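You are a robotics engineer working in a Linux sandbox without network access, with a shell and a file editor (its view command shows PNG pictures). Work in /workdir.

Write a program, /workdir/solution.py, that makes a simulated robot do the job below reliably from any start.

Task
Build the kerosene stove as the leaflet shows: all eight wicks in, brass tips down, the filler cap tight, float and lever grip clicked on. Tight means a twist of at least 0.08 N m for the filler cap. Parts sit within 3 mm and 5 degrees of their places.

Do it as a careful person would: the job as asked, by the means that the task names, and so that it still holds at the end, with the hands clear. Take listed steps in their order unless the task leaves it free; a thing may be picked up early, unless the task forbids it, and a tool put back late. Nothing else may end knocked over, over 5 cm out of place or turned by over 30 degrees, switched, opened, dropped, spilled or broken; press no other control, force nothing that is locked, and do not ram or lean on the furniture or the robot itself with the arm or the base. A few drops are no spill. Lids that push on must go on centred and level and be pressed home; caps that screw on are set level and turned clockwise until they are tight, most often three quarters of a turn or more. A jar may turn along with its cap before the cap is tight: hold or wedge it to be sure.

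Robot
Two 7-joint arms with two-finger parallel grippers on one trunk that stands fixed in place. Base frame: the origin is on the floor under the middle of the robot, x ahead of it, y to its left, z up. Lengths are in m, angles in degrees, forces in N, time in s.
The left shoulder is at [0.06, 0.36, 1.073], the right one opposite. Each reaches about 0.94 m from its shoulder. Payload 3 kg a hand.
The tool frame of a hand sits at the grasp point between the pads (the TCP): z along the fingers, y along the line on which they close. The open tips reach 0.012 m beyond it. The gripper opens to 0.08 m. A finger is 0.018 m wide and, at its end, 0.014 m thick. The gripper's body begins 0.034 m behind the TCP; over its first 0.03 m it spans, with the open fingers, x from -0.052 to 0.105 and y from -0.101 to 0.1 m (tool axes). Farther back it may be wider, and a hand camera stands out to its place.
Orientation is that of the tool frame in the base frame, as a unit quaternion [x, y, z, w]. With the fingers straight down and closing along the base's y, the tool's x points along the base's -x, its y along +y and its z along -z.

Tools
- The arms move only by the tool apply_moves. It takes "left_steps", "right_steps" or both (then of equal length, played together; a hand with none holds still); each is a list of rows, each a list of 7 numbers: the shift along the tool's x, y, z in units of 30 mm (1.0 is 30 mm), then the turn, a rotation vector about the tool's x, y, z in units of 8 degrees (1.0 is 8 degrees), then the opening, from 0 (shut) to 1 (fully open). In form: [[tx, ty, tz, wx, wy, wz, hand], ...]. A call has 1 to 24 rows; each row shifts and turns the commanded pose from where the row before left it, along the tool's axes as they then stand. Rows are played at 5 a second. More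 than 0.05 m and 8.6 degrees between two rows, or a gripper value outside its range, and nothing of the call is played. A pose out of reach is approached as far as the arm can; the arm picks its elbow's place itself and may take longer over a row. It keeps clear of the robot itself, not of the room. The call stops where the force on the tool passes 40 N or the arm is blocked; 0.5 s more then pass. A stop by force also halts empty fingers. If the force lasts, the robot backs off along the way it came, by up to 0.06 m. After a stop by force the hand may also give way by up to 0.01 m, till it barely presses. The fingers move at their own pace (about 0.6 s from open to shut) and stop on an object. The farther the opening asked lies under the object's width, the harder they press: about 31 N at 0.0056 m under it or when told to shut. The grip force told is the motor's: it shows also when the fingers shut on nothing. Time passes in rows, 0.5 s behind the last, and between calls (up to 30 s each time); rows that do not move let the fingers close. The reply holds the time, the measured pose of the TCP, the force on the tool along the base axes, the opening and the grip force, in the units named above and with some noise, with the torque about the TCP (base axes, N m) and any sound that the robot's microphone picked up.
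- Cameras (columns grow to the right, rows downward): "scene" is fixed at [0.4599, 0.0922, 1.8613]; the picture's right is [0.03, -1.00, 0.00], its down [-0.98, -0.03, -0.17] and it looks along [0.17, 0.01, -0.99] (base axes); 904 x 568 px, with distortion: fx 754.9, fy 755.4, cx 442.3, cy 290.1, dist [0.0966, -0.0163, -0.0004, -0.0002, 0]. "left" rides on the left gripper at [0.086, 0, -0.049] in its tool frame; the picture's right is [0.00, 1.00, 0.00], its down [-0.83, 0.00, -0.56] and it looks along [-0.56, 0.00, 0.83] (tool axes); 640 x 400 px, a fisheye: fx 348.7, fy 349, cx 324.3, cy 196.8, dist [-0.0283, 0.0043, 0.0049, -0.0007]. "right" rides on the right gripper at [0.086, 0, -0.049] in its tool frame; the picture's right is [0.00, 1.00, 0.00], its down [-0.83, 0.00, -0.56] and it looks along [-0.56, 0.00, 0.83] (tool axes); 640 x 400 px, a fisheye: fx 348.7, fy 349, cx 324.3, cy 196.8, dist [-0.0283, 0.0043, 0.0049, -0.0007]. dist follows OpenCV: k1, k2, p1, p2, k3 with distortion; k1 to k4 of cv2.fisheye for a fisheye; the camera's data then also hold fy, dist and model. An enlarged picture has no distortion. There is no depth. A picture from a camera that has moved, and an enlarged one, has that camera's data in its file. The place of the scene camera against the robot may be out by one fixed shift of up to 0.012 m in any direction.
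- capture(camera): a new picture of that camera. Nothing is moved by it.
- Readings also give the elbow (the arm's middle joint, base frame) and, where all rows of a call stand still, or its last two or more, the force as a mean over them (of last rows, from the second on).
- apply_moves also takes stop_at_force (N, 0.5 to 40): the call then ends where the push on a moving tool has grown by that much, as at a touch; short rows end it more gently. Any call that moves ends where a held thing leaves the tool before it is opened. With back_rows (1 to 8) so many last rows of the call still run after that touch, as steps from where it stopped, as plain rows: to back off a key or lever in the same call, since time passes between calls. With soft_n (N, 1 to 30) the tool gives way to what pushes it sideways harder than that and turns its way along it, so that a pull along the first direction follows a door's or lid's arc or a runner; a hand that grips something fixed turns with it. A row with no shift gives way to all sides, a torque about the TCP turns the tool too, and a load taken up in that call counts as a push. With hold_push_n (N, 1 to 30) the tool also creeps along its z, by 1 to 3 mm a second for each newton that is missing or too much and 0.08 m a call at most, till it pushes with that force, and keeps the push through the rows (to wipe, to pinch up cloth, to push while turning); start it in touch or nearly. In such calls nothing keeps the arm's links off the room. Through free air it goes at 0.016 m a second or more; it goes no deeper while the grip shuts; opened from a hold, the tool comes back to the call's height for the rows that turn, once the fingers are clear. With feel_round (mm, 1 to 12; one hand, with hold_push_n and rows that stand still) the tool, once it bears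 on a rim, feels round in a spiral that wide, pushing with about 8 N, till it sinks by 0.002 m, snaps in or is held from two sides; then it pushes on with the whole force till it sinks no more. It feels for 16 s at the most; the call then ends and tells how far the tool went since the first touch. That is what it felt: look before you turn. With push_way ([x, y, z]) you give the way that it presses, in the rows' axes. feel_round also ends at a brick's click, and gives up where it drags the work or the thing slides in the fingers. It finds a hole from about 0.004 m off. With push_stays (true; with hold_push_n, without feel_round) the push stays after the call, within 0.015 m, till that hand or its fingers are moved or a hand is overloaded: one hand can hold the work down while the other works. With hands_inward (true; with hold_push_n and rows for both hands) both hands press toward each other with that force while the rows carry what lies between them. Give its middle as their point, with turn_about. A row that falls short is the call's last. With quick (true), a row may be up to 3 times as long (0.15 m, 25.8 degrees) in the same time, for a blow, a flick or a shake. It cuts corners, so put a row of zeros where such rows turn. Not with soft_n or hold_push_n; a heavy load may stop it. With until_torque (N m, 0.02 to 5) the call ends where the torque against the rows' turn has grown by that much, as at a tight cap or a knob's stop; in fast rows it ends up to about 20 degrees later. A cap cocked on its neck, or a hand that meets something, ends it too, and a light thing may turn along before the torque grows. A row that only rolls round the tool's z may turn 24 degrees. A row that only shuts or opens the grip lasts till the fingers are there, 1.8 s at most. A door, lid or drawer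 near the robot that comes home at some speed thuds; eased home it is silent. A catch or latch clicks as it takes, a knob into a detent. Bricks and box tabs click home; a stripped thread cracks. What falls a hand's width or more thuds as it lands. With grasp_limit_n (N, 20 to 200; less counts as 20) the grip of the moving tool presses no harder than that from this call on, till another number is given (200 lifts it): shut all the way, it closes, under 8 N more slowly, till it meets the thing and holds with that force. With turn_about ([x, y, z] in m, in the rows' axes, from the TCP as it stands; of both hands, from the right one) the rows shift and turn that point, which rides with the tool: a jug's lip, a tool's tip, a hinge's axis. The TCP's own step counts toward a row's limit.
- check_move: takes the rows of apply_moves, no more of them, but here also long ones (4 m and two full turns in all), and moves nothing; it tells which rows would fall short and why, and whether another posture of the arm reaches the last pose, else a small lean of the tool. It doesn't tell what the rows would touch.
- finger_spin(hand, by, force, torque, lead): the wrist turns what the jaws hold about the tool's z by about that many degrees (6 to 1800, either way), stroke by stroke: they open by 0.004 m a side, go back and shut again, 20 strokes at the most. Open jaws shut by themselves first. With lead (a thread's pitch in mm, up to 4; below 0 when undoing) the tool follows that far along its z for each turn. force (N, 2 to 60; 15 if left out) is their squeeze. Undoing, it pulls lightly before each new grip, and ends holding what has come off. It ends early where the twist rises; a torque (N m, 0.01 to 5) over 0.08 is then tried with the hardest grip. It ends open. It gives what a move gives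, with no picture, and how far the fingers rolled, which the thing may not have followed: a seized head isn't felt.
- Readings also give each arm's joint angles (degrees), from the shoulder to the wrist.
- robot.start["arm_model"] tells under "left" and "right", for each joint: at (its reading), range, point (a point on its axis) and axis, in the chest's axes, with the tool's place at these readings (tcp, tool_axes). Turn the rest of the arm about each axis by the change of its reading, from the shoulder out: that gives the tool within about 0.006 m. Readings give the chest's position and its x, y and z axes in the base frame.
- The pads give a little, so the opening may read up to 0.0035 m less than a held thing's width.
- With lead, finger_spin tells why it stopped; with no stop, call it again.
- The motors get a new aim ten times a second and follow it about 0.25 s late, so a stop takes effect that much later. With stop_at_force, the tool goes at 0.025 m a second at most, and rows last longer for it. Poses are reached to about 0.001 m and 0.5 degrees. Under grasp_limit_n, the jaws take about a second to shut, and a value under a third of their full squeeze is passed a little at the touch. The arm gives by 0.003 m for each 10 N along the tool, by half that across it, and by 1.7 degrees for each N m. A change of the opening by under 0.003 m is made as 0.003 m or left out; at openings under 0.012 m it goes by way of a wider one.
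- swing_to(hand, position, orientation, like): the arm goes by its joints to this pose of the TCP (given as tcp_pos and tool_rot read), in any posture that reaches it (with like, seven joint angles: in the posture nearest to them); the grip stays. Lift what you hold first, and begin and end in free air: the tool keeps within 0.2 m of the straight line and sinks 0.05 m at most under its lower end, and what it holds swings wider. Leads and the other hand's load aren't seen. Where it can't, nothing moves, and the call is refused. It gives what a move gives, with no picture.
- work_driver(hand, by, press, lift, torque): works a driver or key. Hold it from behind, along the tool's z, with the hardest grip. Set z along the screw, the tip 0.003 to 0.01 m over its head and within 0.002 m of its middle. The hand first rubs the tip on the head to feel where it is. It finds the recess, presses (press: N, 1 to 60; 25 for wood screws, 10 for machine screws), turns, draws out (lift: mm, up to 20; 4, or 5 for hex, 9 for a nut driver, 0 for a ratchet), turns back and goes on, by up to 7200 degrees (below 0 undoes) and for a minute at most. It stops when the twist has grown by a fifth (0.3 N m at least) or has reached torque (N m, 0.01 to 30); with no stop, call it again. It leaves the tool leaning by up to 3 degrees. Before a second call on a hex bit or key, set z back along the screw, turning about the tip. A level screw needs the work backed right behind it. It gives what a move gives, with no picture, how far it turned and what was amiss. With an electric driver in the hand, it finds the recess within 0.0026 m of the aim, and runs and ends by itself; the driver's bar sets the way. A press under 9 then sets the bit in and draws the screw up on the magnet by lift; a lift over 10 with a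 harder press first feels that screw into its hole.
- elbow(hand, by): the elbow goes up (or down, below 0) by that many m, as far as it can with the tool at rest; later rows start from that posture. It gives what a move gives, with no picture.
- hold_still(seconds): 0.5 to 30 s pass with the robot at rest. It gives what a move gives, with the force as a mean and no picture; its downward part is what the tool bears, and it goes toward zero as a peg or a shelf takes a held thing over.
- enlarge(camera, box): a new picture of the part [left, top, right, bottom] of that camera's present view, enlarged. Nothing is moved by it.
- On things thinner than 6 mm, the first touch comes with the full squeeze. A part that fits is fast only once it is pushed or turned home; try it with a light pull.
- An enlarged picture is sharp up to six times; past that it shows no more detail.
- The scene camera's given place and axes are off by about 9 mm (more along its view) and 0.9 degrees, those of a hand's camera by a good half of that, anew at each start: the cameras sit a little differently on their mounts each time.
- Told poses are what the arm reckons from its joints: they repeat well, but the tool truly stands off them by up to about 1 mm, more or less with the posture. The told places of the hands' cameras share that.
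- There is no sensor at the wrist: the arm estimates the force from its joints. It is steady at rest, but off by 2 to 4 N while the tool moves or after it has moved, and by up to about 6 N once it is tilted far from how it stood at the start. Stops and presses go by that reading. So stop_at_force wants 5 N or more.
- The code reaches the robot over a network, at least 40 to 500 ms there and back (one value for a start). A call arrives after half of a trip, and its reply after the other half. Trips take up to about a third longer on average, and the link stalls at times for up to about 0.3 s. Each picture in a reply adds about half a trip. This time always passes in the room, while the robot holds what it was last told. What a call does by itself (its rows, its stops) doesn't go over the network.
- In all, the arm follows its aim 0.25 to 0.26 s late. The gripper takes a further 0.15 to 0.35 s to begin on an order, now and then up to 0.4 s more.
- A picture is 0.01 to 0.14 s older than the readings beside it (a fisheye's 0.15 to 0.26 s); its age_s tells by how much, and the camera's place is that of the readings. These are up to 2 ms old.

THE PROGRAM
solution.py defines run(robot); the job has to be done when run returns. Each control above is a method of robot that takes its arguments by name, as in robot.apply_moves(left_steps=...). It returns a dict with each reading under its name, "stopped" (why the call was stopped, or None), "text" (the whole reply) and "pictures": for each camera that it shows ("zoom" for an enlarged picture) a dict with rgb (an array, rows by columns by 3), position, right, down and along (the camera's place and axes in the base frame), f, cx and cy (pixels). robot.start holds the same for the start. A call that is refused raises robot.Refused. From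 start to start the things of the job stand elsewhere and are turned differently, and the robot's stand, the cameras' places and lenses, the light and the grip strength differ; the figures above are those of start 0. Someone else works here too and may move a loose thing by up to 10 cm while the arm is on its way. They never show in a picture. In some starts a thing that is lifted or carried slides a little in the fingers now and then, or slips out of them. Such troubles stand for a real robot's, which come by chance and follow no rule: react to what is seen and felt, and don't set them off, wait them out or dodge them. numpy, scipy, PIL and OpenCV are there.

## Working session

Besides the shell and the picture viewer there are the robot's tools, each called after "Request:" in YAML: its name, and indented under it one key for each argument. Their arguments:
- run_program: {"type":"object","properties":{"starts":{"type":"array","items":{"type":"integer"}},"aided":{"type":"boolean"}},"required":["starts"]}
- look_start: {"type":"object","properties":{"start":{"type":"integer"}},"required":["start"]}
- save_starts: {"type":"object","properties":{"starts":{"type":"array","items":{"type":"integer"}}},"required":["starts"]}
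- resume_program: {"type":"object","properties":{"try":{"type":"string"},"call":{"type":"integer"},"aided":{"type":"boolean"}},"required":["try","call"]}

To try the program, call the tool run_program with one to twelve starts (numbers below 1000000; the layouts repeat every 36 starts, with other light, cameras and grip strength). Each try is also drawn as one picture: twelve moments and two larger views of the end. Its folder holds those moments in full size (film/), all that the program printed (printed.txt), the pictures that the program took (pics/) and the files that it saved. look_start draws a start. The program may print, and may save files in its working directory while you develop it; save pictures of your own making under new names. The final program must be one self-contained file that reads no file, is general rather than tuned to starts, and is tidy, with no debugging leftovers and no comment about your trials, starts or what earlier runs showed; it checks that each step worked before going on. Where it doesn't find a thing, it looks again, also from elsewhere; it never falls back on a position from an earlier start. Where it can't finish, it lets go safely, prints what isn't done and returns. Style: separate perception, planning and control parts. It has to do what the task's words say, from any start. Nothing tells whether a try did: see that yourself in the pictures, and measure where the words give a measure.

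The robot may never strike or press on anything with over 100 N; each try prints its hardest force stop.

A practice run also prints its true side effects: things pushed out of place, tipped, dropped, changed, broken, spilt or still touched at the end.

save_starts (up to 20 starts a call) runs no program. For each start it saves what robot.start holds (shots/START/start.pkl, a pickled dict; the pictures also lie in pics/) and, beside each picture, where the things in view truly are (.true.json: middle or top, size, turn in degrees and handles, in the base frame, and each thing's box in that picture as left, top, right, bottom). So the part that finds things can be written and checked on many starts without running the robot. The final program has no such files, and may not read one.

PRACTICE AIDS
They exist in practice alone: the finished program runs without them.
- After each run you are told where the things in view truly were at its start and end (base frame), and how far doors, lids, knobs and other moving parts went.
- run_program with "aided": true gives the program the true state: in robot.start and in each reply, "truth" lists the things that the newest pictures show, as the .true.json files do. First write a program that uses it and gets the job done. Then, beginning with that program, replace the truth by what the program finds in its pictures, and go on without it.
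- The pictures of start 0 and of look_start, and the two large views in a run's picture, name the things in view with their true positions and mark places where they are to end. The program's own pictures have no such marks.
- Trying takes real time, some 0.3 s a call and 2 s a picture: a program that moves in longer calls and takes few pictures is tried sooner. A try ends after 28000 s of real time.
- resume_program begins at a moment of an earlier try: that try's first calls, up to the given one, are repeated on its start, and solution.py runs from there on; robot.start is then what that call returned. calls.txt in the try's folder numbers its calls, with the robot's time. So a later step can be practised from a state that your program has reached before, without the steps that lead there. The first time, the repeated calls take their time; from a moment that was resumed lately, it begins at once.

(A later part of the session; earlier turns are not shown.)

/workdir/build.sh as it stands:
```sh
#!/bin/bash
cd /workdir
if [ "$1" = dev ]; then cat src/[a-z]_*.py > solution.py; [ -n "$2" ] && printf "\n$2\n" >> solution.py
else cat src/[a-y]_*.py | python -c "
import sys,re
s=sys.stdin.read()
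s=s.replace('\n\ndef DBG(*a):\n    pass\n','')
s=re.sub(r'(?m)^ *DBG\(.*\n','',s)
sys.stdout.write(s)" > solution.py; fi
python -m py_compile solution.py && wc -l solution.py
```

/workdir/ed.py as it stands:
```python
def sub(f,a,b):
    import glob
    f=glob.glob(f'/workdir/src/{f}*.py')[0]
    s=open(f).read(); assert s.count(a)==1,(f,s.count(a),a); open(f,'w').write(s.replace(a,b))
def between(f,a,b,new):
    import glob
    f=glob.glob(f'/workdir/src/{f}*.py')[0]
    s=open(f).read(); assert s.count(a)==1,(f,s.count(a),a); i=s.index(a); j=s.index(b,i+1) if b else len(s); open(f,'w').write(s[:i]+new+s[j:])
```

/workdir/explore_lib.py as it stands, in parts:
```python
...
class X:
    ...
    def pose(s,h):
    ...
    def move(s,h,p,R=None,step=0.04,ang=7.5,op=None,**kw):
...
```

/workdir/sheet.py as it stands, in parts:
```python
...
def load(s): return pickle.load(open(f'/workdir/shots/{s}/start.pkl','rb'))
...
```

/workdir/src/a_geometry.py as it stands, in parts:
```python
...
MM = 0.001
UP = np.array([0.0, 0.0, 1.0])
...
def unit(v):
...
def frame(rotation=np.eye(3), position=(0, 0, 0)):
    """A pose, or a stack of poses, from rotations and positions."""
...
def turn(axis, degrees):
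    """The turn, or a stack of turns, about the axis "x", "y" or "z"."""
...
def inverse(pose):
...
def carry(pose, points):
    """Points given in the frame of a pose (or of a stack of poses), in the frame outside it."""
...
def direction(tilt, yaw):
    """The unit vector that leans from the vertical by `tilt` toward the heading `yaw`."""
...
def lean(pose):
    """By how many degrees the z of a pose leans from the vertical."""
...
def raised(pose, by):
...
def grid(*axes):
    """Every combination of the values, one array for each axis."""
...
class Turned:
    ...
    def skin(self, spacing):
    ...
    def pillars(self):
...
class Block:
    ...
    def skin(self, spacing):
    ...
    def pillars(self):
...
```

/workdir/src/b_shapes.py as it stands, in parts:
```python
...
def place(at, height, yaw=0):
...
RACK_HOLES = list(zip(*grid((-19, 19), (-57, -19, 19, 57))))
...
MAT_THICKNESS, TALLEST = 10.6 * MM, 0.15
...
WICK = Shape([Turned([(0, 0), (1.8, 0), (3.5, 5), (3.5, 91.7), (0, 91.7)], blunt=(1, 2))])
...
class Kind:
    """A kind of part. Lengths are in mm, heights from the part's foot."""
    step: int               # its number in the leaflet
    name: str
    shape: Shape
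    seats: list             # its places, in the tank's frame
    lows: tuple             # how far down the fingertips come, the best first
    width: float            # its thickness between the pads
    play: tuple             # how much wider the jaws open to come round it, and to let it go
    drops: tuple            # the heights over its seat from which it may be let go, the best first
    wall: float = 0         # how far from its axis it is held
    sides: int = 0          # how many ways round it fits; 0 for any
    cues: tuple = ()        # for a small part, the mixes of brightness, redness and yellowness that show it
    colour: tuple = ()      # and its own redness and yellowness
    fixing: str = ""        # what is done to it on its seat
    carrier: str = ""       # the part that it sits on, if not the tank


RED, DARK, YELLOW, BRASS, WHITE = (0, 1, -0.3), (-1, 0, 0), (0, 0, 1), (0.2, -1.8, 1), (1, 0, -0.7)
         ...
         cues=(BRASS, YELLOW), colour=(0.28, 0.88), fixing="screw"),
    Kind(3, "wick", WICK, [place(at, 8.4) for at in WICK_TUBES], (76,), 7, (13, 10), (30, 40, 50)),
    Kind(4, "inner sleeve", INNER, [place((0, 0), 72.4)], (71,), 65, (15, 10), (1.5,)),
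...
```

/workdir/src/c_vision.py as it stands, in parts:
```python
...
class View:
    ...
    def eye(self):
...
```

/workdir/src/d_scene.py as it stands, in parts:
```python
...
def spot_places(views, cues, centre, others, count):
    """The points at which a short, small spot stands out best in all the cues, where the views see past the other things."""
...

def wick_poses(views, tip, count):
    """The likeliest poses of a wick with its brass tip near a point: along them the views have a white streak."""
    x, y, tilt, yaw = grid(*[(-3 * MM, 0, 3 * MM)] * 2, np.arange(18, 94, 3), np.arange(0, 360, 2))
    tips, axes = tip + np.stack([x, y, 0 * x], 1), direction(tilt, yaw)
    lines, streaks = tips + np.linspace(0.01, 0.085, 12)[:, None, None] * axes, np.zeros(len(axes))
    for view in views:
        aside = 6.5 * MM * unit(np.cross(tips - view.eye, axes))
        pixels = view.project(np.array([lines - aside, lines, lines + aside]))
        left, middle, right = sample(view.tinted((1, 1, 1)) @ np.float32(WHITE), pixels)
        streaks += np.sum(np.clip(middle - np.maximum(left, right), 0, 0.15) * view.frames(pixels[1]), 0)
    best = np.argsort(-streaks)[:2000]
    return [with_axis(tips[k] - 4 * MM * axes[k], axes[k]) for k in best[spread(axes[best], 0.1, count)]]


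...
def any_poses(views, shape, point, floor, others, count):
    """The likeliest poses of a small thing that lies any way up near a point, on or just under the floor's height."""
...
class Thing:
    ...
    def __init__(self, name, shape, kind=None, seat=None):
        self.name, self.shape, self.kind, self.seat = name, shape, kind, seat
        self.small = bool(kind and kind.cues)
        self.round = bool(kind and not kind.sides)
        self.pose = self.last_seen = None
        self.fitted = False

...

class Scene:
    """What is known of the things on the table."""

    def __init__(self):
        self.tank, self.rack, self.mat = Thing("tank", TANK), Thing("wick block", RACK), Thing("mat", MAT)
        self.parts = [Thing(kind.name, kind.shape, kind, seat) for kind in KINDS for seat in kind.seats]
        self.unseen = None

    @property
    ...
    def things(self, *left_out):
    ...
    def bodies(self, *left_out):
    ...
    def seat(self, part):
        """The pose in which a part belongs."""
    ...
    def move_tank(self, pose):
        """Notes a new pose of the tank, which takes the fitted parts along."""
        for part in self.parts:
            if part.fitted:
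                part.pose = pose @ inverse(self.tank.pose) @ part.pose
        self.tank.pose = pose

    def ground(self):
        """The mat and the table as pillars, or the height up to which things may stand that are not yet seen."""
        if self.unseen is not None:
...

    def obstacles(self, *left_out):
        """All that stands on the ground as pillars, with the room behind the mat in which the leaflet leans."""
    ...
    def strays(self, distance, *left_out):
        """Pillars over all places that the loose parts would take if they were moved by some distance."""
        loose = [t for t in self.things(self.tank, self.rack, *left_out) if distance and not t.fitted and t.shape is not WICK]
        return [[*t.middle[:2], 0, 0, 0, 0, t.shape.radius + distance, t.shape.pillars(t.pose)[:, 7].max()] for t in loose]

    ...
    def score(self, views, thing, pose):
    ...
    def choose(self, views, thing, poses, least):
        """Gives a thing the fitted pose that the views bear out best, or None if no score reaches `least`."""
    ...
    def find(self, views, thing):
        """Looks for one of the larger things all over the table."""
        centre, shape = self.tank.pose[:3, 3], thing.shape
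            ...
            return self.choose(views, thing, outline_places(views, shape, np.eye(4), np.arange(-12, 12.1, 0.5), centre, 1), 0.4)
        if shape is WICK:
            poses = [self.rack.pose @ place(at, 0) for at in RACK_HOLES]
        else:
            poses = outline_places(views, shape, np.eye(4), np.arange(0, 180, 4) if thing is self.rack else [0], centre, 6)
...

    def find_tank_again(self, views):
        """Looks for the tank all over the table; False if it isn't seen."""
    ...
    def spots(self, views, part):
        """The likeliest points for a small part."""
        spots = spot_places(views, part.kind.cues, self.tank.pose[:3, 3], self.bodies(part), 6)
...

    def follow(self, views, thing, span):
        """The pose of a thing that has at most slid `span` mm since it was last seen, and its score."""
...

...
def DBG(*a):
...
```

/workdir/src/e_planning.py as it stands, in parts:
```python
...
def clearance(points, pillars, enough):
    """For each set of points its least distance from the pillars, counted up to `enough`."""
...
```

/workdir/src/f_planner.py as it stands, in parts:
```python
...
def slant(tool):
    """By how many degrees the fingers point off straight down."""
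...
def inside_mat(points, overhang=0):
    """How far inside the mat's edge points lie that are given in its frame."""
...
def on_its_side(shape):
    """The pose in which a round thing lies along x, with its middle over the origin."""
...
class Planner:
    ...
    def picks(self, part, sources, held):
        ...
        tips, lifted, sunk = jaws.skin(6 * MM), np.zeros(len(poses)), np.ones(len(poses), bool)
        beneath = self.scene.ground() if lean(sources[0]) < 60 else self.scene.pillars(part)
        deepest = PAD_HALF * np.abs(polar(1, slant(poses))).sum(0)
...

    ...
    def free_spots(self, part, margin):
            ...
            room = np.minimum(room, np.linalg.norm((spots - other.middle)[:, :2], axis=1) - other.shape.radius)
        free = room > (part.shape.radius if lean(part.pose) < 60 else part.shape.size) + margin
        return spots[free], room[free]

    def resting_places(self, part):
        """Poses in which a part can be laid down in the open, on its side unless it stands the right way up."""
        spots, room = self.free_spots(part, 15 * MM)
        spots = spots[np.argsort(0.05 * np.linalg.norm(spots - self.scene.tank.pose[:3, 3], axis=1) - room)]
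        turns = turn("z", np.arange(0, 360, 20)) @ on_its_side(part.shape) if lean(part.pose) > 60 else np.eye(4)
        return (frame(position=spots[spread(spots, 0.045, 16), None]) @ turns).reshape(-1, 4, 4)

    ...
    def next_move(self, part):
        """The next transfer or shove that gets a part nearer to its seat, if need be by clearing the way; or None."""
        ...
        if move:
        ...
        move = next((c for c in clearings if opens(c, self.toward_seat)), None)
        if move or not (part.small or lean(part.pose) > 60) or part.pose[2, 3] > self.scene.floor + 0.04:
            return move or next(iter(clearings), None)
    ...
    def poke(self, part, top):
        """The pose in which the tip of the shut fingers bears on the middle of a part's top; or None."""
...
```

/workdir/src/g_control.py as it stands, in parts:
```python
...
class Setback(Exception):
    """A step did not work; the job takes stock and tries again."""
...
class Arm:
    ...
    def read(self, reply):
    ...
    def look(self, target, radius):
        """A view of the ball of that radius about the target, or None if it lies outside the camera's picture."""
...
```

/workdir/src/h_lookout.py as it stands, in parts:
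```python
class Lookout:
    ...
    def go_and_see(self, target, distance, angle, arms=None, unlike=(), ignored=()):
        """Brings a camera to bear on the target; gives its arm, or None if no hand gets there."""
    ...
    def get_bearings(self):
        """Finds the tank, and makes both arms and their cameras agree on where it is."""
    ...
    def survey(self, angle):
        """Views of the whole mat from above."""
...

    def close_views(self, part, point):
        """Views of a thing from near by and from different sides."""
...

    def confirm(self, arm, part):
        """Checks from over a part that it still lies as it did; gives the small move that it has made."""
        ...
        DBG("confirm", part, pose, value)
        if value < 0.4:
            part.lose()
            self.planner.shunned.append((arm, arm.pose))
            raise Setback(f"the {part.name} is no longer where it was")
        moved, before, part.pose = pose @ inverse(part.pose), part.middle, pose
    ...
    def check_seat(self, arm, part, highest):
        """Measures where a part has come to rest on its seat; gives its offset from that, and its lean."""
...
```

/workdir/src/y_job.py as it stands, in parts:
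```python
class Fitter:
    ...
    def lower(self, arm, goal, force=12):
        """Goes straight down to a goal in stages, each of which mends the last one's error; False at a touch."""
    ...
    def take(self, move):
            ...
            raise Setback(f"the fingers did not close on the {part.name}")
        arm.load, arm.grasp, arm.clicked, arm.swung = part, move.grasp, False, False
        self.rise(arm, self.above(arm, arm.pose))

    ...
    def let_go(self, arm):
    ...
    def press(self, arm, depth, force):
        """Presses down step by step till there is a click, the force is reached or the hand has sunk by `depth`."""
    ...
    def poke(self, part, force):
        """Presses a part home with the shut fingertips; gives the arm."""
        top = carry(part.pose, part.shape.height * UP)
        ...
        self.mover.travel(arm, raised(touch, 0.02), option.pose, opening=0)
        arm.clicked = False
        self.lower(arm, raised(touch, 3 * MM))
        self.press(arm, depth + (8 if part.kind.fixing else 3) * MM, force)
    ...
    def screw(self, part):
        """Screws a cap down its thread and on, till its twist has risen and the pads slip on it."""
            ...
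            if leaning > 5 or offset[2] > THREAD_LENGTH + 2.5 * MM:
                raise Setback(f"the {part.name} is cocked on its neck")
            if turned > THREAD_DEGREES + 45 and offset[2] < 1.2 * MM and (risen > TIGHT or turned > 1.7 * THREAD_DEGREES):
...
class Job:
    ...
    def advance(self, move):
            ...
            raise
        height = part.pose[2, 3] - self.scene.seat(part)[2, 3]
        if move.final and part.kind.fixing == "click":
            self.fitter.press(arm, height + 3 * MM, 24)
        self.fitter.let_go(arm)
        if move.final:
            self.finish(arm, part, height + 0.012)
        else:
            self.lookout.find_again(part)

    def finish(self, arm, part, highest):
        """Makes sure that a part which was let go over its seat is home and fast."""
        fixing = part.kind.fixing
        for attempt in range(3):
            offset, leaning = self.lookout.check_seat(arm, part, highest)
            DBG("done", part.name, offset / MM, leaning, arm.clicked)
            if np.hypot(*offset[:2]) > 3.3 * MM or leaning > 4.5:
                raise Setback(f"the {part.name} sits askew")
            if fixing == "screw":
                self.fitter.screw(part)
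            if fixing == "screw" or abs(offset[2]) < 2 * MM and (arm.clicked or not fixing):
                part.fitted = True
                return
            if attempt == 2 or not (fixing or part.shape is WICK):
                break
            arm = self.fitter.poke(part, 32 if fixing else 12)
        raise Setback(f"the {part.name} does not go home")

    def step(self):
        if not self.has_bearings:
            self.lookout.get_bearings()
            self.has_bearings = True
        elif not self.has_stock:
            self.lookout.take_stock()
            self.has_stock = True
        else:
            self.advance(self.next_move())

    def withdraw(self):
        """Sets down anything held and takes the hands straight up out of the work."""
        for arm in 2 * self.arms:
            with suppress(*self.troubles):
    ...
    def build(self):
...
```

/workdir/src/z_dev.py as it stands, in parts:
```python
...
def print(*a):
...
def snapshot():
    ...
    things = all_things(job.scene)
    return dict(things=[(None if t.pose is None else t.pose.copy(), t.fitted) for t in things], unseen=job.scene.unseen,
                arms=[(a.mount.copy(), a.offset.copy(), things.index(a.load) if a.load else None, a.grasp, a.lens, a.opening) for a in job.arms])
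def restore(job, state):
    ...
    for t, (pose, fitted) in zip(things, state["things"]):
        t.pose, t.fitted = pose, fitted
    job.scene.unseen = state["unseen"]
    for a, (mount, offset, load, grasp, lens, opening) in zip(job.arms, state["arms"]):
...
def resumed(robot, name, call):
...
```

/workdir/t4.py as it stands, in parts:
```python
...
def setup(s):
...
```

```bash
cd /workdir && cat > tmp/e.py <<'E'
from ed import *
# ---- wicks found by their tips
sub('b','''(76,), 7, (13, 10), (30, 40, 50)),''','''(76,), 7, (13, 10), (30, 40, 50),
         cues=(YELLOW,)),''')
sub('b','''    cues: tuple = ()        # for a small part, the mixes of brightness, redness and yellowness that show it
    colour: tuple = ()      # and its own redness and yellowness''','''    cues: tuple = ()        # the mixes of brightness, redness and yellowness that show a small part or a wick's tip
    colour: tuple = ()      # a small part's own redness and yellowness''')
sub('d','''def wick_poses(views, tip, count):
    """The likeliest poses of a wick with its brass tip near a point: along them the views have a white streak."""
    x, y, tilt, yaw = grid(*[(-3 * MM, 0, 3 * MM)] * 2, np.arange(18, 94, 3), np.arange(0, 360, 2))
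    tips, axes = tip + np.stack([x, y, 0 * x], 1), direction(tilt, yaw)
''','''def wick_poses(views, point, floor, count):
    """The likeliest poses of a wick with its tip on the floor near a point: along them the views have a white streak."""
    x, y, tilt, yaw = grid(*[(-4 * MM, 0, 4 * MM)] * 2, np.arange(18, 97, 3), np.arange(0, 360, 2))
    tips, axes = np.stack([x, y, 0 * x], 1) + [*point[:2], floor + WICK.radius], direction(tilt, yaw)
''')
between('d','''        self.small = bool(kind and kind.cues)''','''class Scene:''','''        self.small = bool(kind and kind.colour)
        self.round = bool(kind and not kind.sides)
        self.pose = self.last_seen = None
        self.placed = self.fitted = False       # thought to be on its seat; made sure of

    @property
    def middle(self):
        return carry(self.pose, self.shape.middle)

    @property
    def mark(self):
        """The point by which it is found: its middle, or a wick's tip."""
        return carry(self.pose, 4 * MM * UP) if self.shape is WICK else self.middle

    @property
    def lying(self):
        return lean(self.pose) > (15 if self.shape is WICK else 60)

    def lose(self):
        """Notes that the thing is not where it was thought to be."""
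        if self.pose is not None:
            self.last_seen, self.pose, self.placed = self.middle, None, False


''')
sub('d','''        """Notes a new pose of the tank, which takes the fitted parts along."""
        for part in self.parts:
            if part.fitted:
                part.pose = pose @ inverse(self.tank.pose) @ part.pose
        self.tank.pose = pose
''','''        """Notes a new pose of the tank, which takes along what sits on it."""
        for part in self.parts:
            if part.placed:
                part.pose = pose @ inverse(self.tank.pose) @ part.pose
        self.tank.pose = pose

    def presume_placed(self):
        """Takes a part that was lost from sight over its seat to be on it, till it has been looked for there."""
        for part in self.parts:
            if part.pose is None and part.last_seen is not None:
                if np.linalg.norm(part.last_seen[:2] - self.seat(part)[:2, 3]) < 0.02:
                    part.pose, part.placed = self.seat(part), True
''')
sub('d','''if distance and not t.fitted and t.shape is not WICK]''','''if distance and not t.placed and t.shape is not WICK]''')
sub('d','''        if shape is WICK:
            poses = [self.rack.pose @ place(at, 0) for at in RACK_HOLES]
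''','''        if shape is WICK:
            poses = [self.rack.pose @ place(at, 0) for at in RACK_HOLES if self.rack.pose is not None]
''')
sub('d','''        """Looks for one of the larger things all over the table."""''','''        """Looks for one of the larger things all over the table, or for a wick in its block."""''')
between('d','''        """The likeliest points for a small part."""''','''    def follow(''','''        """The likeliest points for a small part, or for the tip of a wick."""
        spots = spot_places(views, part.kind.cues, self.tank.pose[:3, 3], self.bodies(part), 6)
        taken = [other.mark for other in self.things(part, self.tank, self.rack) if other.kind.cues]
        spots = [spot for spot in spots if all(np.linalg.norm(spot - mark) > 0.017 for mark in taken)]
        return spots[:2] + ([part.last_seen] if part.small and part.last_seen is not None else []) + spots[2:4]

''')
between('h','''    def close_views(''','''    def confirm(''','''    def face(self, part, point, angle=30, unlike=()):
        """Brings a camera near a part that is about a point; gives its arm, or None."""
        return self.go_and_see(point, 0.16 + 1.6 * part.shape.size, angle, unlike=unlike, ignored=[part])

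    def close_views(self, part, point):
        """Views of a thing from near by and from different sides."""
        views = []
        for angle in (42, 42, 30) if part.kind.cues else (30, 30):
            arm = self.face(part, point, angle, [unit(point - view.eye) for view in views])
            view = arm and arm.look(point, 1.1 * part.shape.size + 0.016)
            if view:
                views.append(view)
        return views

    def inspect(self, part, point):
        """Finds how a small part or a wick lies that has its mark near a point; False if it is not there."""
        scene, views = self.scene, self.close_views(part, point)
        DBG("views", part.name, [v.index for v in views])
        if part.shape is WICK:
            return scene.choose(views, part, wick_poses(views, point, scene.floor, 4), 0.45)
        return scene.choose(views, part, any_poses(views, part.shape, point, scene.floor, scene.bodies(part), 6), 0.5)

    def find_again(self, part):
        """Looks how a part has come to lie that was set down or pushed."""
        if part.kind.cues:
            found = self.inspect(part, part.mark)
        else:
            views = self.close_views(part, part.middle)
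            found = self.scene.choose(views, part, [part.pose], 0.45) or self.scene.find(views, part)
        if not found:
            raise Setback(f"the {part.name} is not where it was left")

    def take_stock(self):
        """Finds all that is loose on the table, as far as it is not where it was."""
        scene, views = self.scene, []
        scene.presume_placed()
        loose = sorted((p for p in scene.parts if not p.placed), key=lambda p: (p.small, len(p.kind.cues), -p.shape.radius))
        large = [scene.mat, scene.rack, *(part for part in loose if not part.kind.cues)]
        for angle in (0, 25):
            scene.unseen = scene.floor + TALLEST
            views += self.survey(angle)
            if scene.score(views, scene.tank, scene.tank.pose) < 0.5 and not scene.find_tank_again(views):
                missing = [scene.tank.name]
                continue
            for thing in (scene.rack, *loose):
                DBG("  stock", thing.name, thing.pose is not None and scene.score(views, thing, thing.pose))
                if thing.pose is not None and scene.score(views, thing, thing.pose) < 0.42:
                    thing.lose()
            for thing in (scene.mat, scene.rack, *loose):
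                if thing.pose is None and not thing.small:
                    scene.find(views, thing)
            if all(thing.pose is not None for thing in large):
                scene.unseen = None
                for part in loose:
                    if part.pose is None and (part.small or angle or part.last_seen is not None):
                        any(self.inspect(part, spot) for spot in scene.spots(views, part))
            missing = [thing.name for thing in (scene.mat, scene.rack, *loose) if thing.pose is None]
            if not missing:
                return
        raise Setback("not to be seen: " + ", ".join(missing))

''')
sub('h','''        if value < 0.4:
            part.lose()
            raise Setback(f"the {part.name} is not on its seat")''','''        if value < 0.4:
            part.lose()
            part.last_seen = None
            raise Setback(f"the {part.name} is not on its seat")''')
# ---- planner
sub('f','''        beneath = self.scene.ground() if lean(sources[0]) < 60 else self.scene.pillars(part)''','''        beneath = self.scene.ground() if lean(sources[0]) < 60 else self.scene.pillars(part)''')
sub('f','''        free = room > (part.shape.radius if lean(part.pose) < 60 else part.shape.size) + margin''','''        free = room > (part.shape.size if part.lying or part.shape is WICK else part.shape.radius) + margin''')
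sub('f','''        """Poses in which a part can be laid down in the open, on its side unless it stands the right way up."""''','''        """Poses in which a part can be laid down in the open: on its side, unless it stands and can stand."""''')
sub('f','''@ on_its_side(part.shape) if lean(part.pose) > 60 else np.eye(4)''','''@ on_its_side(part.shape) if part.lying or part.shape is WICK else np.eye(4)''')
sub('f','''not (part.small or lean(part.pose) > 60) or''','''not (part.small or part.lying) or''')
# ---- job
sub('y','''        arm.load, arm.grasp, arm.clicked, arm.swung = part, move.grasp, False, False
''','''        arm.load, arm.grasp, arm.swung = part, move.grasp, False
        for each in self.mover.arms:
            each.clicked = False
''')
sub('y','''        """Presses a part home with the shut fingertips; gives the arm."""''','''        """Presses a part home with the shut fingertips; gives the arm."""''')
sub('y','''        arm.clicked = False
        self.lower(arm, raised(touch, 3 * MM))''','''        self.lower(arm, raised(touch, 3 * MM))''')
sub('y','''                raise Setback(f"the {part.name} is cocked on its neck")''','''                part.placed = False
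                raise Setback(f"the {part.name} is cocked on its neck")''')
between('y','''        height = part.pose[2, 3] - self.scene.seat(part)[2, 3]''','''    def withdraw(''','''        height = part.pose[2, 3] - self.scene.seat(part)[2, 3]
        if move.final and part.kind.fixing == "click":
            self.fitter.press(arm, height + 3 * MM, 24)
        part.placed = move.final
        self.fitter.let_go(arm)
        if move.final:
            self.finish(arm, part, height + 0.012)
        else:
            self.lookout.find_again(part)

    def finish(self, arm, part, highest):
        """Makes sure that a part which was let go over its seat is home and fast; else it has to be taken anew."""
        fixing = part.kind.fixing
        for pokes_left in (2, 1, 0):
            offset, leaning = self.lookout.check_seat(arm, part, highest)
            straight_on = np.hypot(*offset[:2]) < 3.3 * MM and leaning < 4.5
            DBG("done", part.name, offset / MM, leaning, arm.clicked)
            if fixing == "click":
                part.fitted = any(each.clicked for each in self.arms)
            elif fixing == "screw" and straight_on:
                self.fitter.screw(part)
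                part.fitted = True
            else:
                part.fitted = straight_on and abs(offset[2]) < 2 * MM
            if part.fitted:
                return
            if not (pokes_left and straight_on and (fixing or part.shape is WICK)):
                break
            arm = self.fitter.poke(part, 32 if fixing else 12)
        part.placed = False
        raise Setback(f"the {part.name} does not go home" if straight_on else f"the {part.name} sits askew")

    def step(self):
        unsure = [part for part in self.scene.parts if part.placed and not part.fitted]
        if not self.has_bearings:
            self.lookout.get_bearings()
            self.has_bearings = True
        elif not self.has_stock:
            self.lookout.take_stock()
            self.has_stock = True
        elif unsure:
            part = unsure[0]
            arm = self.lookout.face(part, part.middle)
            if arm is None:
                raise Setback(f"no camera gets a view of the {part.name}")
            self.finish(arm, part, max(part.kind.drops) * MM + 0.012)
        else:
            self.advance(self.next_move())

''')
sub('z','''dict(things=[(None if t.pose is None else t.pose.copy(), t.fitted) for t in things]''','''dict(things=[(None if t.pose is None else t.pose.copy(), t.fitted) for t in things]''')
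sub('z','''        t.pose, t.fitted = pose, fitted
''','''        t.pose, t.fitted, t.placed = pose, fitted, fitted
''')
E
python < tmp/e.py; ./build.sh dev; cat t5.py
```

```text
2300 solution.py
from t4 import *
from top import top
IMS=[]
def disturb(sc,p,rng):
    for _ in range(200):
        d=np.array([*polar(rng.uniform(.04,.1),rng.uniform(0,360)),0]); q=frame(position=d)@p.pose
        if p.small and rng.random()<.6: q=frame(position=q[:3,3])@turn('z',rng.uniform(0,360))@[np.eye(4),on_its_side(p.shape),turn('y',180),turn('y',180)][rng.integers(4)]
        q=raised(q,.7505-carry(q,p.shape.skin())[:,2].min())
        m=carry(q,p.shape.middle)
        if inside_mat(carry(inverse(sc.mat.pose),m[None]))[0]>0.015 and clearance(carry(q,p.shape.skin())*[1,1,0]+[0,0,.755],sc.obstacles(p),.02)>.008:
            p.pose=q; return
for a in sys.argv[1:]:
    s=int(a); rng=np.random.default_rng(s); sc,pl,arms=setup(s%36); line=[]; first=s>=36; who=['lever grip','float','filler cap','pot stand'][(s//36+s)%4]; T0=time.time()
    for _ in range(45):
        due=[p for p in sc.parts if not p.fitted and p.pose is not None]
        if not due: break
        due=[p for p in due if p.kind.step==due[0].kind.step]; t0=time.time()
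        m=next((m for m in map(pl.next_move,due) if m),None); dt=f" {time.time()-t0:.0f}s" if time.time()-t0>25 else ''
        if not m: IMS.append(top(sc,g,a)); pickle.dump([(t.pose,t.fitted) for t in sc.parts],open(f'tmp/dead_{a}.pkl','wb')); line.append(f'{due[0].name[:5]} NONE!!!{dt}'); due[0].pose=sc.seat(due[0]); due[0].fitted=True; continue
        p=m.part
        if first and (p.name==who or who=='pot stand'): first=False; p=next(q for q in sc.parts if q.name==who); disturb(sc,p,rng); line.append(f'({p.name[:5]} moved {lean(p.pose):.0f})'); continue
        if isinstance(m,Shove):
            line.append(f"SHOVE {p.name[:5]} {(m.move[:2]*1e3).round().astype(int)}{dt}"); p.pose=frame(position=m.move)@p.pose
            if lean(p.pose)>60:
                q=shift(*rng.uniform(-.008,.008,2))@about(p.middle,turn('z',rng.uniform(-40,40)))@p.pose
                if clearance(carry(q,p.shape.skin()),sc.obstacles(p),.01)>0: p.pose=q
            continue
        if not m.final or m.cost>5 or dt: line.append(f"{p.name[:5]}{'' if m.final else '*'}{'=' if abs(m.grasp[2,1])>.7 else ''} {m.arm.hand[0]}{m.cost:.0f}{dt}")
        if m.final:
            p.pose=sc.seat(p)
            if p.kind.fixing=='screw': line.append(f'arc{pl.stroke(p)[1]}')
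            p.fitted=True
        else: p.pose=raised(m.target,.7505-carry(m.target,p.shape.skin())[:,2].min())
    print(s,f'{time.time()-T0:.0f}s',' | '.join(line),'UNFINISHED!!!' if due else '',flush=True)
if IMS:
    from mont import mont; mont(IMS,'tmp/m.png',2,300)
```

```bash
cd /workdir && cat > tmp/e.py <<'E'
from ed import *
between('d','''    def presume_placed(self):''','''    def ground(self):''','''    def over_seat(self, part):
        """Whether a part is over its seat, or was when it was last seen."""
        point = part.last_seen if part.pose is None else part.middle
        return point is not None and np.linalg.norm(point[:2] - self.seat(part)[:2, 3]) < 0.02

    def presume_placed(self):
        """Takes the parts that were lost over their seats to be on them, till they have been looked for there."""
        for part in self.parts:
            if part.pose is None and self.over_seat(part):
                part.pose, part.placed = self.seat(part), True

''')
sub('h','''        loose = sorted((p for p in scene.parts if not p.placed), key=lambda p: (p.small, len(p.kind.cues), -p.shape.radius))
''','''        loose = [part for part in scene.parts if not scene.over_seat(part)]
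        loose.sort(key=lambda part: (part.small, len(part.kind.cues), -part.shape.radius))
''')
E
python < tmp/e.py; cat t4.py; cat > t6.py <<'E'
"""offline: a wick lies somewhere between block and tank"""
from t4 import *
for a in sys.argv[1:]:
    s=int(a); rng=np.random.default_rng(s); sc,pl,arms=setup(s%36); line=[]; T0=time.time()
    W=[p for p in sc.parts if p.shape is WICK]; k=rng.integers(8)
    for p in sc.parts[:3]+[w for i,w in enumerate(W) if i!=k]: p.pose=sc.seat(p); p.fitted=True
    p=W[k]
    for _ in range(500):
        c=sc.rack.pose[:3,3]+(sc.tank.pose-sc.rack.pose)[:3,3]*rng.uniform(0,1)+[*rng.uniform(-.1,.1,2),0]
        q=frame(position=c)@turn('z',rng.uniform(0,360))@on_its_side(WICK)
        if clearance(carry(q,WICK.skin()),sc.obstacles(p),.02)>.001 and inside_mat(carry(inverse(sc.mat.pose),c[None]))[0]>.02: p.pose=q; break
    line.append(f'gap {clearance(carry(q,WICK.skin()),sc.obstacles(p),.1)*1e3:.0f}')
    for _ in range(10):
        t0=time.time(); m=pl.next_move(p); dt=f" {time.time()-t0:.0f}s" if time.time()-t0>15 else ''
        if not m: line.append('NONE!!!'+dt); break
        o=m.part
        if isinstance(m,Shove):
            line.append(f"SHOVE {(m.move[:2]*1e3).round().astype(int)}{dt}"); o.pose=frame(position=m.move)@o.pose; continue
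        line.append(f"{o.name[:5]}{'' if m.final else '*'} {m.arm.hand[0]}{m.cost:.0f} {slant(m.pick):.0f}>{slant(m.target@m.grasp):.0f}{dt}")
        if m.final: break
        o.pose=raised(m.target,.7505-carry(m.target,o.shape.skin())[:,2].min())
    print(s,f'{time.time()-T0:.0f}s',' | '.join(line),flush=True)
E
(timeout 500 python t6.py 0 2 4 6 8 10 12 14 16 18 > tmp/a.txt &  timeout 500 python t6.py 1 3 5 7 9 11 13 15 17 19 > tmp/b.txt; wait); cat tmp/a.txt tmp/b.txt
```

```text
from tools import *
import json,time
g=load_src('a','b','c','d','e','f','g'); globals().update(g)
class R: pass
import os; FAST_=os.environ.get('SMALL')
def setup(s):
    r=R(); r.start=pickle.load(open(f'shots/{s}/start.pkl','rb'))
    arms=[Arm(r,h) for h in HANDS]; sc=Scene()
    T=json.load(open(f'shots/{s}/pics/000_scene.true.json'))['things']; T+= [t for h in HANDS for t in json.load(open(f'shots/{s}/pics/000_{h}.true.json'))['things']]
    w=np.unique([t['centre'] for t in T if t['name']=='stove wick'],axis=0); c=(w.min(0)+w.max(0))/2
    tank=shift(round((c[0]+.15-.04)/.05)*.05+.04,round((c[1]-.205-.02)/.05)*.05+.02,.7505); sc.tank.pose=tank; sc.rack.pose=tank@shift(-.15,.205); sc.mat.pose=tank@shift(-.055)
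    k=0
    for p in sc.parts:
        if p.name=='wick': p.pose=sc.rack.pose@place(RACK_HOLES[k],0); k+=1; continue
        t=[t for t in T if t['name']=={'float':'oil float'}.get(p.name,p.name)]
        if not t: print('missing',p.name); continue
        t=t[0]; yaw=t['yaw']+90 if p.name=='pot stand' else (180 if p.name=='filler cap' else 0 if p.name=='lever grip' else t['yaw'])
        p.pose=shift(*t['centre'])@turn('z',yaw)@turn('y',t['tilt'] if p.name!='pot stand' else 0)@shift(z=-p.shape.height/2)
        if t['tilt']==0: p.pose[2,3]=.7505
    for a in arms: a.pose=rest_pose(a.hand); a.joints=a.kinematics.solve(a.pose[None])[0][0]
    return sc,Planner(sc,arms),arms
def tl(p): return f"{heading(p):.0f}/{np.degrees(np.arcsin(p[2,0])):.0f}"
if __name__=='__main__':
  for s in map(int,sys.argv[1:]):
    sc,pl,arms=setup(s); line=[]
    for p in sc.parts:
        if p.pose is None or (FAST_ and not p.small): continue
        for _ in range(6):
            t0=time.time(); m=pl.next_move(p)
            if isinstance(m,Shove):
                line.append(f"SHOVE {p.name[:5]} {m.cost:.1f} {(m.move[:2]*1e3).round()} {tl(m.start)}/{np.degrees(np.arcsin(m.start[2,1])):.0f} w{m.width} {time.time()-t0:.0f}s"); p.pose=frame(position=m.move)@p.pose; continue
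            direct=m and m.final
            if not m: line.append(f'{p.name[:5]} NONE {time.time()-t0:.0f}s'); break
            if not direct or m.cost>4 or p.small: line.append(f"{m.part.name[:5]}{'' if direct else '*'} {m.arm.hand[0]}{m.cost:.1f} {tl(m.pick)}>{tl(m.target@m.grasp)}"+(f" {time.time()-t0:.0f}s" if time.time()-t0>4 else ''))
            if direct: break
            m.part.pose=raised(m.target,-MM)
        p.pose=sc.seat(p); p.fitted=True
    print(s,sc.tank.pose[:2,3].round(2),' | '.join(line),flush=True)
0 26s gap 48 | wick* r9 30>30 23s | wick r5 36>54
2 72s gap 5 | SHOVE [-5 19] | SHOVE [ 0 20] 25s | outer* r1 0>0 21s | NONE!!!
4 62s gap 10 | pot s* l1 0>0 | SHOVE [61 35] | wick* l8 30>30 38s | wick l5 20>70
6 70s gap 15 | SHOVE [48 13] | SHOVE [43 25] | pot s* l0 0>0 | SHOVE [35 61] | wick* r7 30>30 40s | wick l4 36>54
8 83s gap 29 | SHOVE [-61 -35] | SHOVE [-13 -48] | SHOVE [  0 -70] | wick* r6 15>15 56s | wick r5 36>54
10 85s gap 2 | SHOVE [14 14] 15s | SHOVE [  0 -20] 18s | SHOVE [43 25] | SHOVE [20  0] 16s | SHOVE [34  9] 15s | pot s* l0 0>0 | wick l6 10>80
12 41s gap 5 | SHOVE [-35 -61] | SHOVE [-18 -68] | wick* r5 15>15 28s | wick r4 36>54
14 60s gap 29 | SHOVE [ 30 -18] | pot s* l0 0>0 | SHOVE [43 25] | wick* l7 30>30 36s | wick l5 36>54
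1 28s gap 10 | SHOVE [-20   0] | SHOVE [-10 -17] | SHOVE [  0 -50] | SHOVE [  0 -70] | inner* r0 0>0 | wick r6 36>54
3 7s gap 23 | pot s* l0 0>0 | wick l8 20>70
5 87s gap 18 | SHOVE [43 25] | SHOVE [17 10] | SHOVE [17 10] | pot s* l0 0>0 | SHOVE [ 0 70] | wick* l4 0>0 35s | wick r4 36>54
7 91s gap 18 | SHOVE [-25 -25] | SHOVE [-25 -25] | SHOVE [-10 -17] | SHOVE [  0 -70] | inner* r0 0>0 | SHOVE [  0 -70] | wick* r4 0>0 35s | wick r5 36>54
9 14s gap 3 | NONE!!!
11 46s gap 10 | SHOVE [35 35] | pot s* l0 0>0 | SHOVE [-61 -35] | SHOVE [-49 -49] | wick l7 36>54
13 48s gap 43 | SHOVE [19 -5] 20s | SHOVE [19  5] | pot s* l1 0>0 | SHOVE [35 61] | wick l7 10>80
15 78s gap 23 | SHOVE [-35 -35] | inner* r1 0>0 | SHOVE [ -5 -19] | SHOVE [  0 -70] | SHOVE [  0 -70] | wick* l6 15>15 35s | wick r5 36>54
```

```bash
cd /workdir && cat > tmp/e.py <<'E'
from ed import *
sub('b','''(76,), 7, (13, 10), (30, 40, 50),''','''(76, 56, 36), 7, (13, 10), (30, 40, 50),''')
sub('h','''            return scene.choose(views, part, wick_poses(views, point, scene.floor, 4), 0.45)
''','''            tips = [point, *scene.spots(views, part)[:2]]
            return scene.choose(views, part, [p for tip in tips for p in wick_poses(views, tip, scene.floor, 2)], 0.45)
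''')
E
python < tmp/e.py; (timeout 400 python t6.py 0 2 4 6 8 10 > tmp/a.txt &  timeout 400 python t6.py 1 9 5 7 11 13 > tmp/b.txt; wait); cat tmp/a.txt tmp/b.txt; tail -3 runs/022_start115/calls.txt; grep DROPPED runs/022_start115/log.txt
```

```text
0 53s gap 48 | wick* l8 0>0 49s | wick r5 36>54
2 109s gap 5 | SHOVE [-5 19] 21s | SHOVE [ 0 20] 36s | outer* r1 0>0 33s | NONE!!! 19s
4 129s gap 10 | pot s* l1 0>0 26s | SHOVE [61 35] 18s | wick* l7 15>15 80s | wick l5 20>70
6 108s gap 15 | SHOVE [48 13] | SHOVE [43 25] 15s | pot s* l0 0>0 19s | SHOVE [35 61] | wick* r7 30>30 48s | wick l4 36>54
1 59s gap 10 | SHOVE [-20   0] | SHOVE [-10 -17] | SHOVE [  0 -50] | SHOVE [  0 -70] | inner* r0 0>0 | wick r6 36>54
9 17s gap 3 | NONE!!! 17s
5 164s gap 18 | SHOVE [43 25] 27s | SHOVE [17 10] 26s | SHOVE [17 10] 24s | pot s* l0 0>0 25s | SHOVE [ 0 70] 17s | wick* l4 0>0 43s | wick r4 36>54
570 853.0 s hold_still
571 853.0 s enlarge
572 853.2 s enlarge
DROPPED 0 [0.52007775 0.0175478  0.86060084] [0.5205 0.0173 0.9027]
DROPPED 1 [0.52071738 0.05661513 0.95680135] [0.5204 0.0565 0.9988]
DROPPED 2 [0.56738718 0.03872235 0.95520068] [0.567  0.0388 0.9977]
DROPPED 3 [ 0.59204301 -0.00368406  0.95600084] [ 0.5922 -0.0042  0.9976]
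DROPPED 4 [ 0.63177644 -0.11501893  0.95650008] [ 0.6318 -0.1152  0.9986]
DROPPED 5 [ 0.67371689 -0.17061487  0.95780008] [ 0.673  -0.1705  1.0002]
```

```bash
cd /workdir && python - <<'E'
from ed import *
sub('b','''(76, 56, 36), 7,''','''(76,), 7,''')
E
cat > tmp/exp2.py <<'E'
def _run(robot):
    live = robot.start
    job = resumed(robot, '021_start115', 416)
    scene = job.scene
    for a in job.arms:
        rec = pickle.load(open('/workdir/runs/022_start115/rec.pkl', 'rb'))
        k = len(rec) - 1
        while "left_tcp_pos" not in rec[k][2]:
            k -= 1
        a.read(rec[k][2])
        a.opening = a.width
    scene.parts[2].fitted = scene.parts[2].placed = True
    wicks = [p for p in scene.parts if p.shape is WICK]
    for w in wicks:
        w.lose()
    w = min(wicks, key=lambda w: np.linalg.norm(scene.seat(w)[:2, 3] - [0.673, -0.1705]))
    w.last_seen = np.array([0.673, -0.1705, 0.95])
    scene.parts[-5:] = scene.parts[-5:]
    job.has_bearings = True
    job.missing = lambda: [p.name for p in wicks if not p.fitted]
    job.build()
E
./build.sh dev "$(cat tmp/exp2.py | sed 's/%/%%/g')"
```

```text
2328 solution.py
```

Request:
resume_program:
  try: "022_start115"
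  call: 572
  aided: true

```text
start 115: the program ran to its end; ended at 2307 s after 907 calls; force stops 0; side effects: none; picture: runs/023_start115/film.png
truly, at the start (base frame, m): stove wick middle [0.521, 0.132, 0.797], turned -90.0 degrees; stove wick middle [0.559, 0.132, 0.797], turned -90.0 degrees; stove wick middle [0.521, 0.094, 0.797], turned -90.0 degrees; stove wick middle [0.559, 0.094, 0.797], turned -90.0 degrees; stove wick middle [0.521, 0.056, 0.797], turned -90.0 degrees; stove wick middle [0.559, 0.056, 0.797], turned -90.0 degrees; stove wick middle [0.521, 0.018, 0.797], turned -90.0 degrees; stove wick middle [0.559, 0.018, 0.797], turned -90.0 degrees; inner sleeve middle [0.609, -0.316, 0.796], turned 116.0 degrees; outer sleeve middle [0.72, -0.32, 0.794], turned -90.0 degrees; heat jacket middle [0.721, -0.491, 0.792], turned 77.0 degrees; flame plate middle [0.567, -0.476, 0.761], turned 73.0 degrees; pot stand middle [0.703, 0.135, 0.821], turned -90.0 degrees; filler cap middle [0.47, -0.368, 0.758], turned -149.0 degrees; oil float middle [0.54, -0.21, 0.765], turned -90.0 degrees; lever grip middle [0.54, -0.26, 0.762], turned 86.0 degrees
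truly, at the end (base frame, m): stove wick middle [0.505, -0.297, 0.754], turned -90.0 degrees; stove wick middle [0.652, -0.115, 0.805], turned -118.0 degrees; stove wick middle [0.652, -0.147, 0.805], turned -141.0 degrees; stove wick middle [0.674, -0.092, 0.805], turned -100.0 degrees; stove wick middle [0.706, -0.092, 0.805], turned -87.0 degrees; stove wick middle [0.674, -0.17, 0.805], turned -161.0 degrees; stove wick middle [0.728, -0.114, 0.805], turned -49.0 degrees; stove wick middle [0.573, -0.084, 0.755], turned 132.0 degrees; inner sleeve middle [0.609, -0.316, 0.796], turned 116.0 degrees; outer sleeve middle [0.72, -0.32, 0.794], turned -90.0 degrees; heat jacket middle [0.721, -0.491, 0.792], turned 77.0 degrees; flame plate middle [0.567, -0.476, 0.761], turned 73.0 degrees; pot stand middle [0.517, 0.333, 0.814], turned -30.0 degrees; filler cap middle [0.606, -0.131, 0.811], turned -125.0 degrees; oil float middle [0.732, -0.203, 0.819], turned -129.0 degrees; lever grip middle [0.746, -0.032, 0.82], turned 106.0 degrees
Planning anew: the wick has shifted
Planning anew: the wick has shifted
Planning anew: the wick has shifted
Planning anew: the wick has shifted
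Taking stock: the tank is no longer where it was
Taking stock: the tank is no longer where it was
Taking stock: the tank is no longer where it was
Taking stock: the tank is no longer where it was
Taking stock: the tank is no longer where it was
Taking stock: the tank is no longer where it was
Taking stock: the tank is no longer where it was
Not done: wick, wick
cpu 238
```

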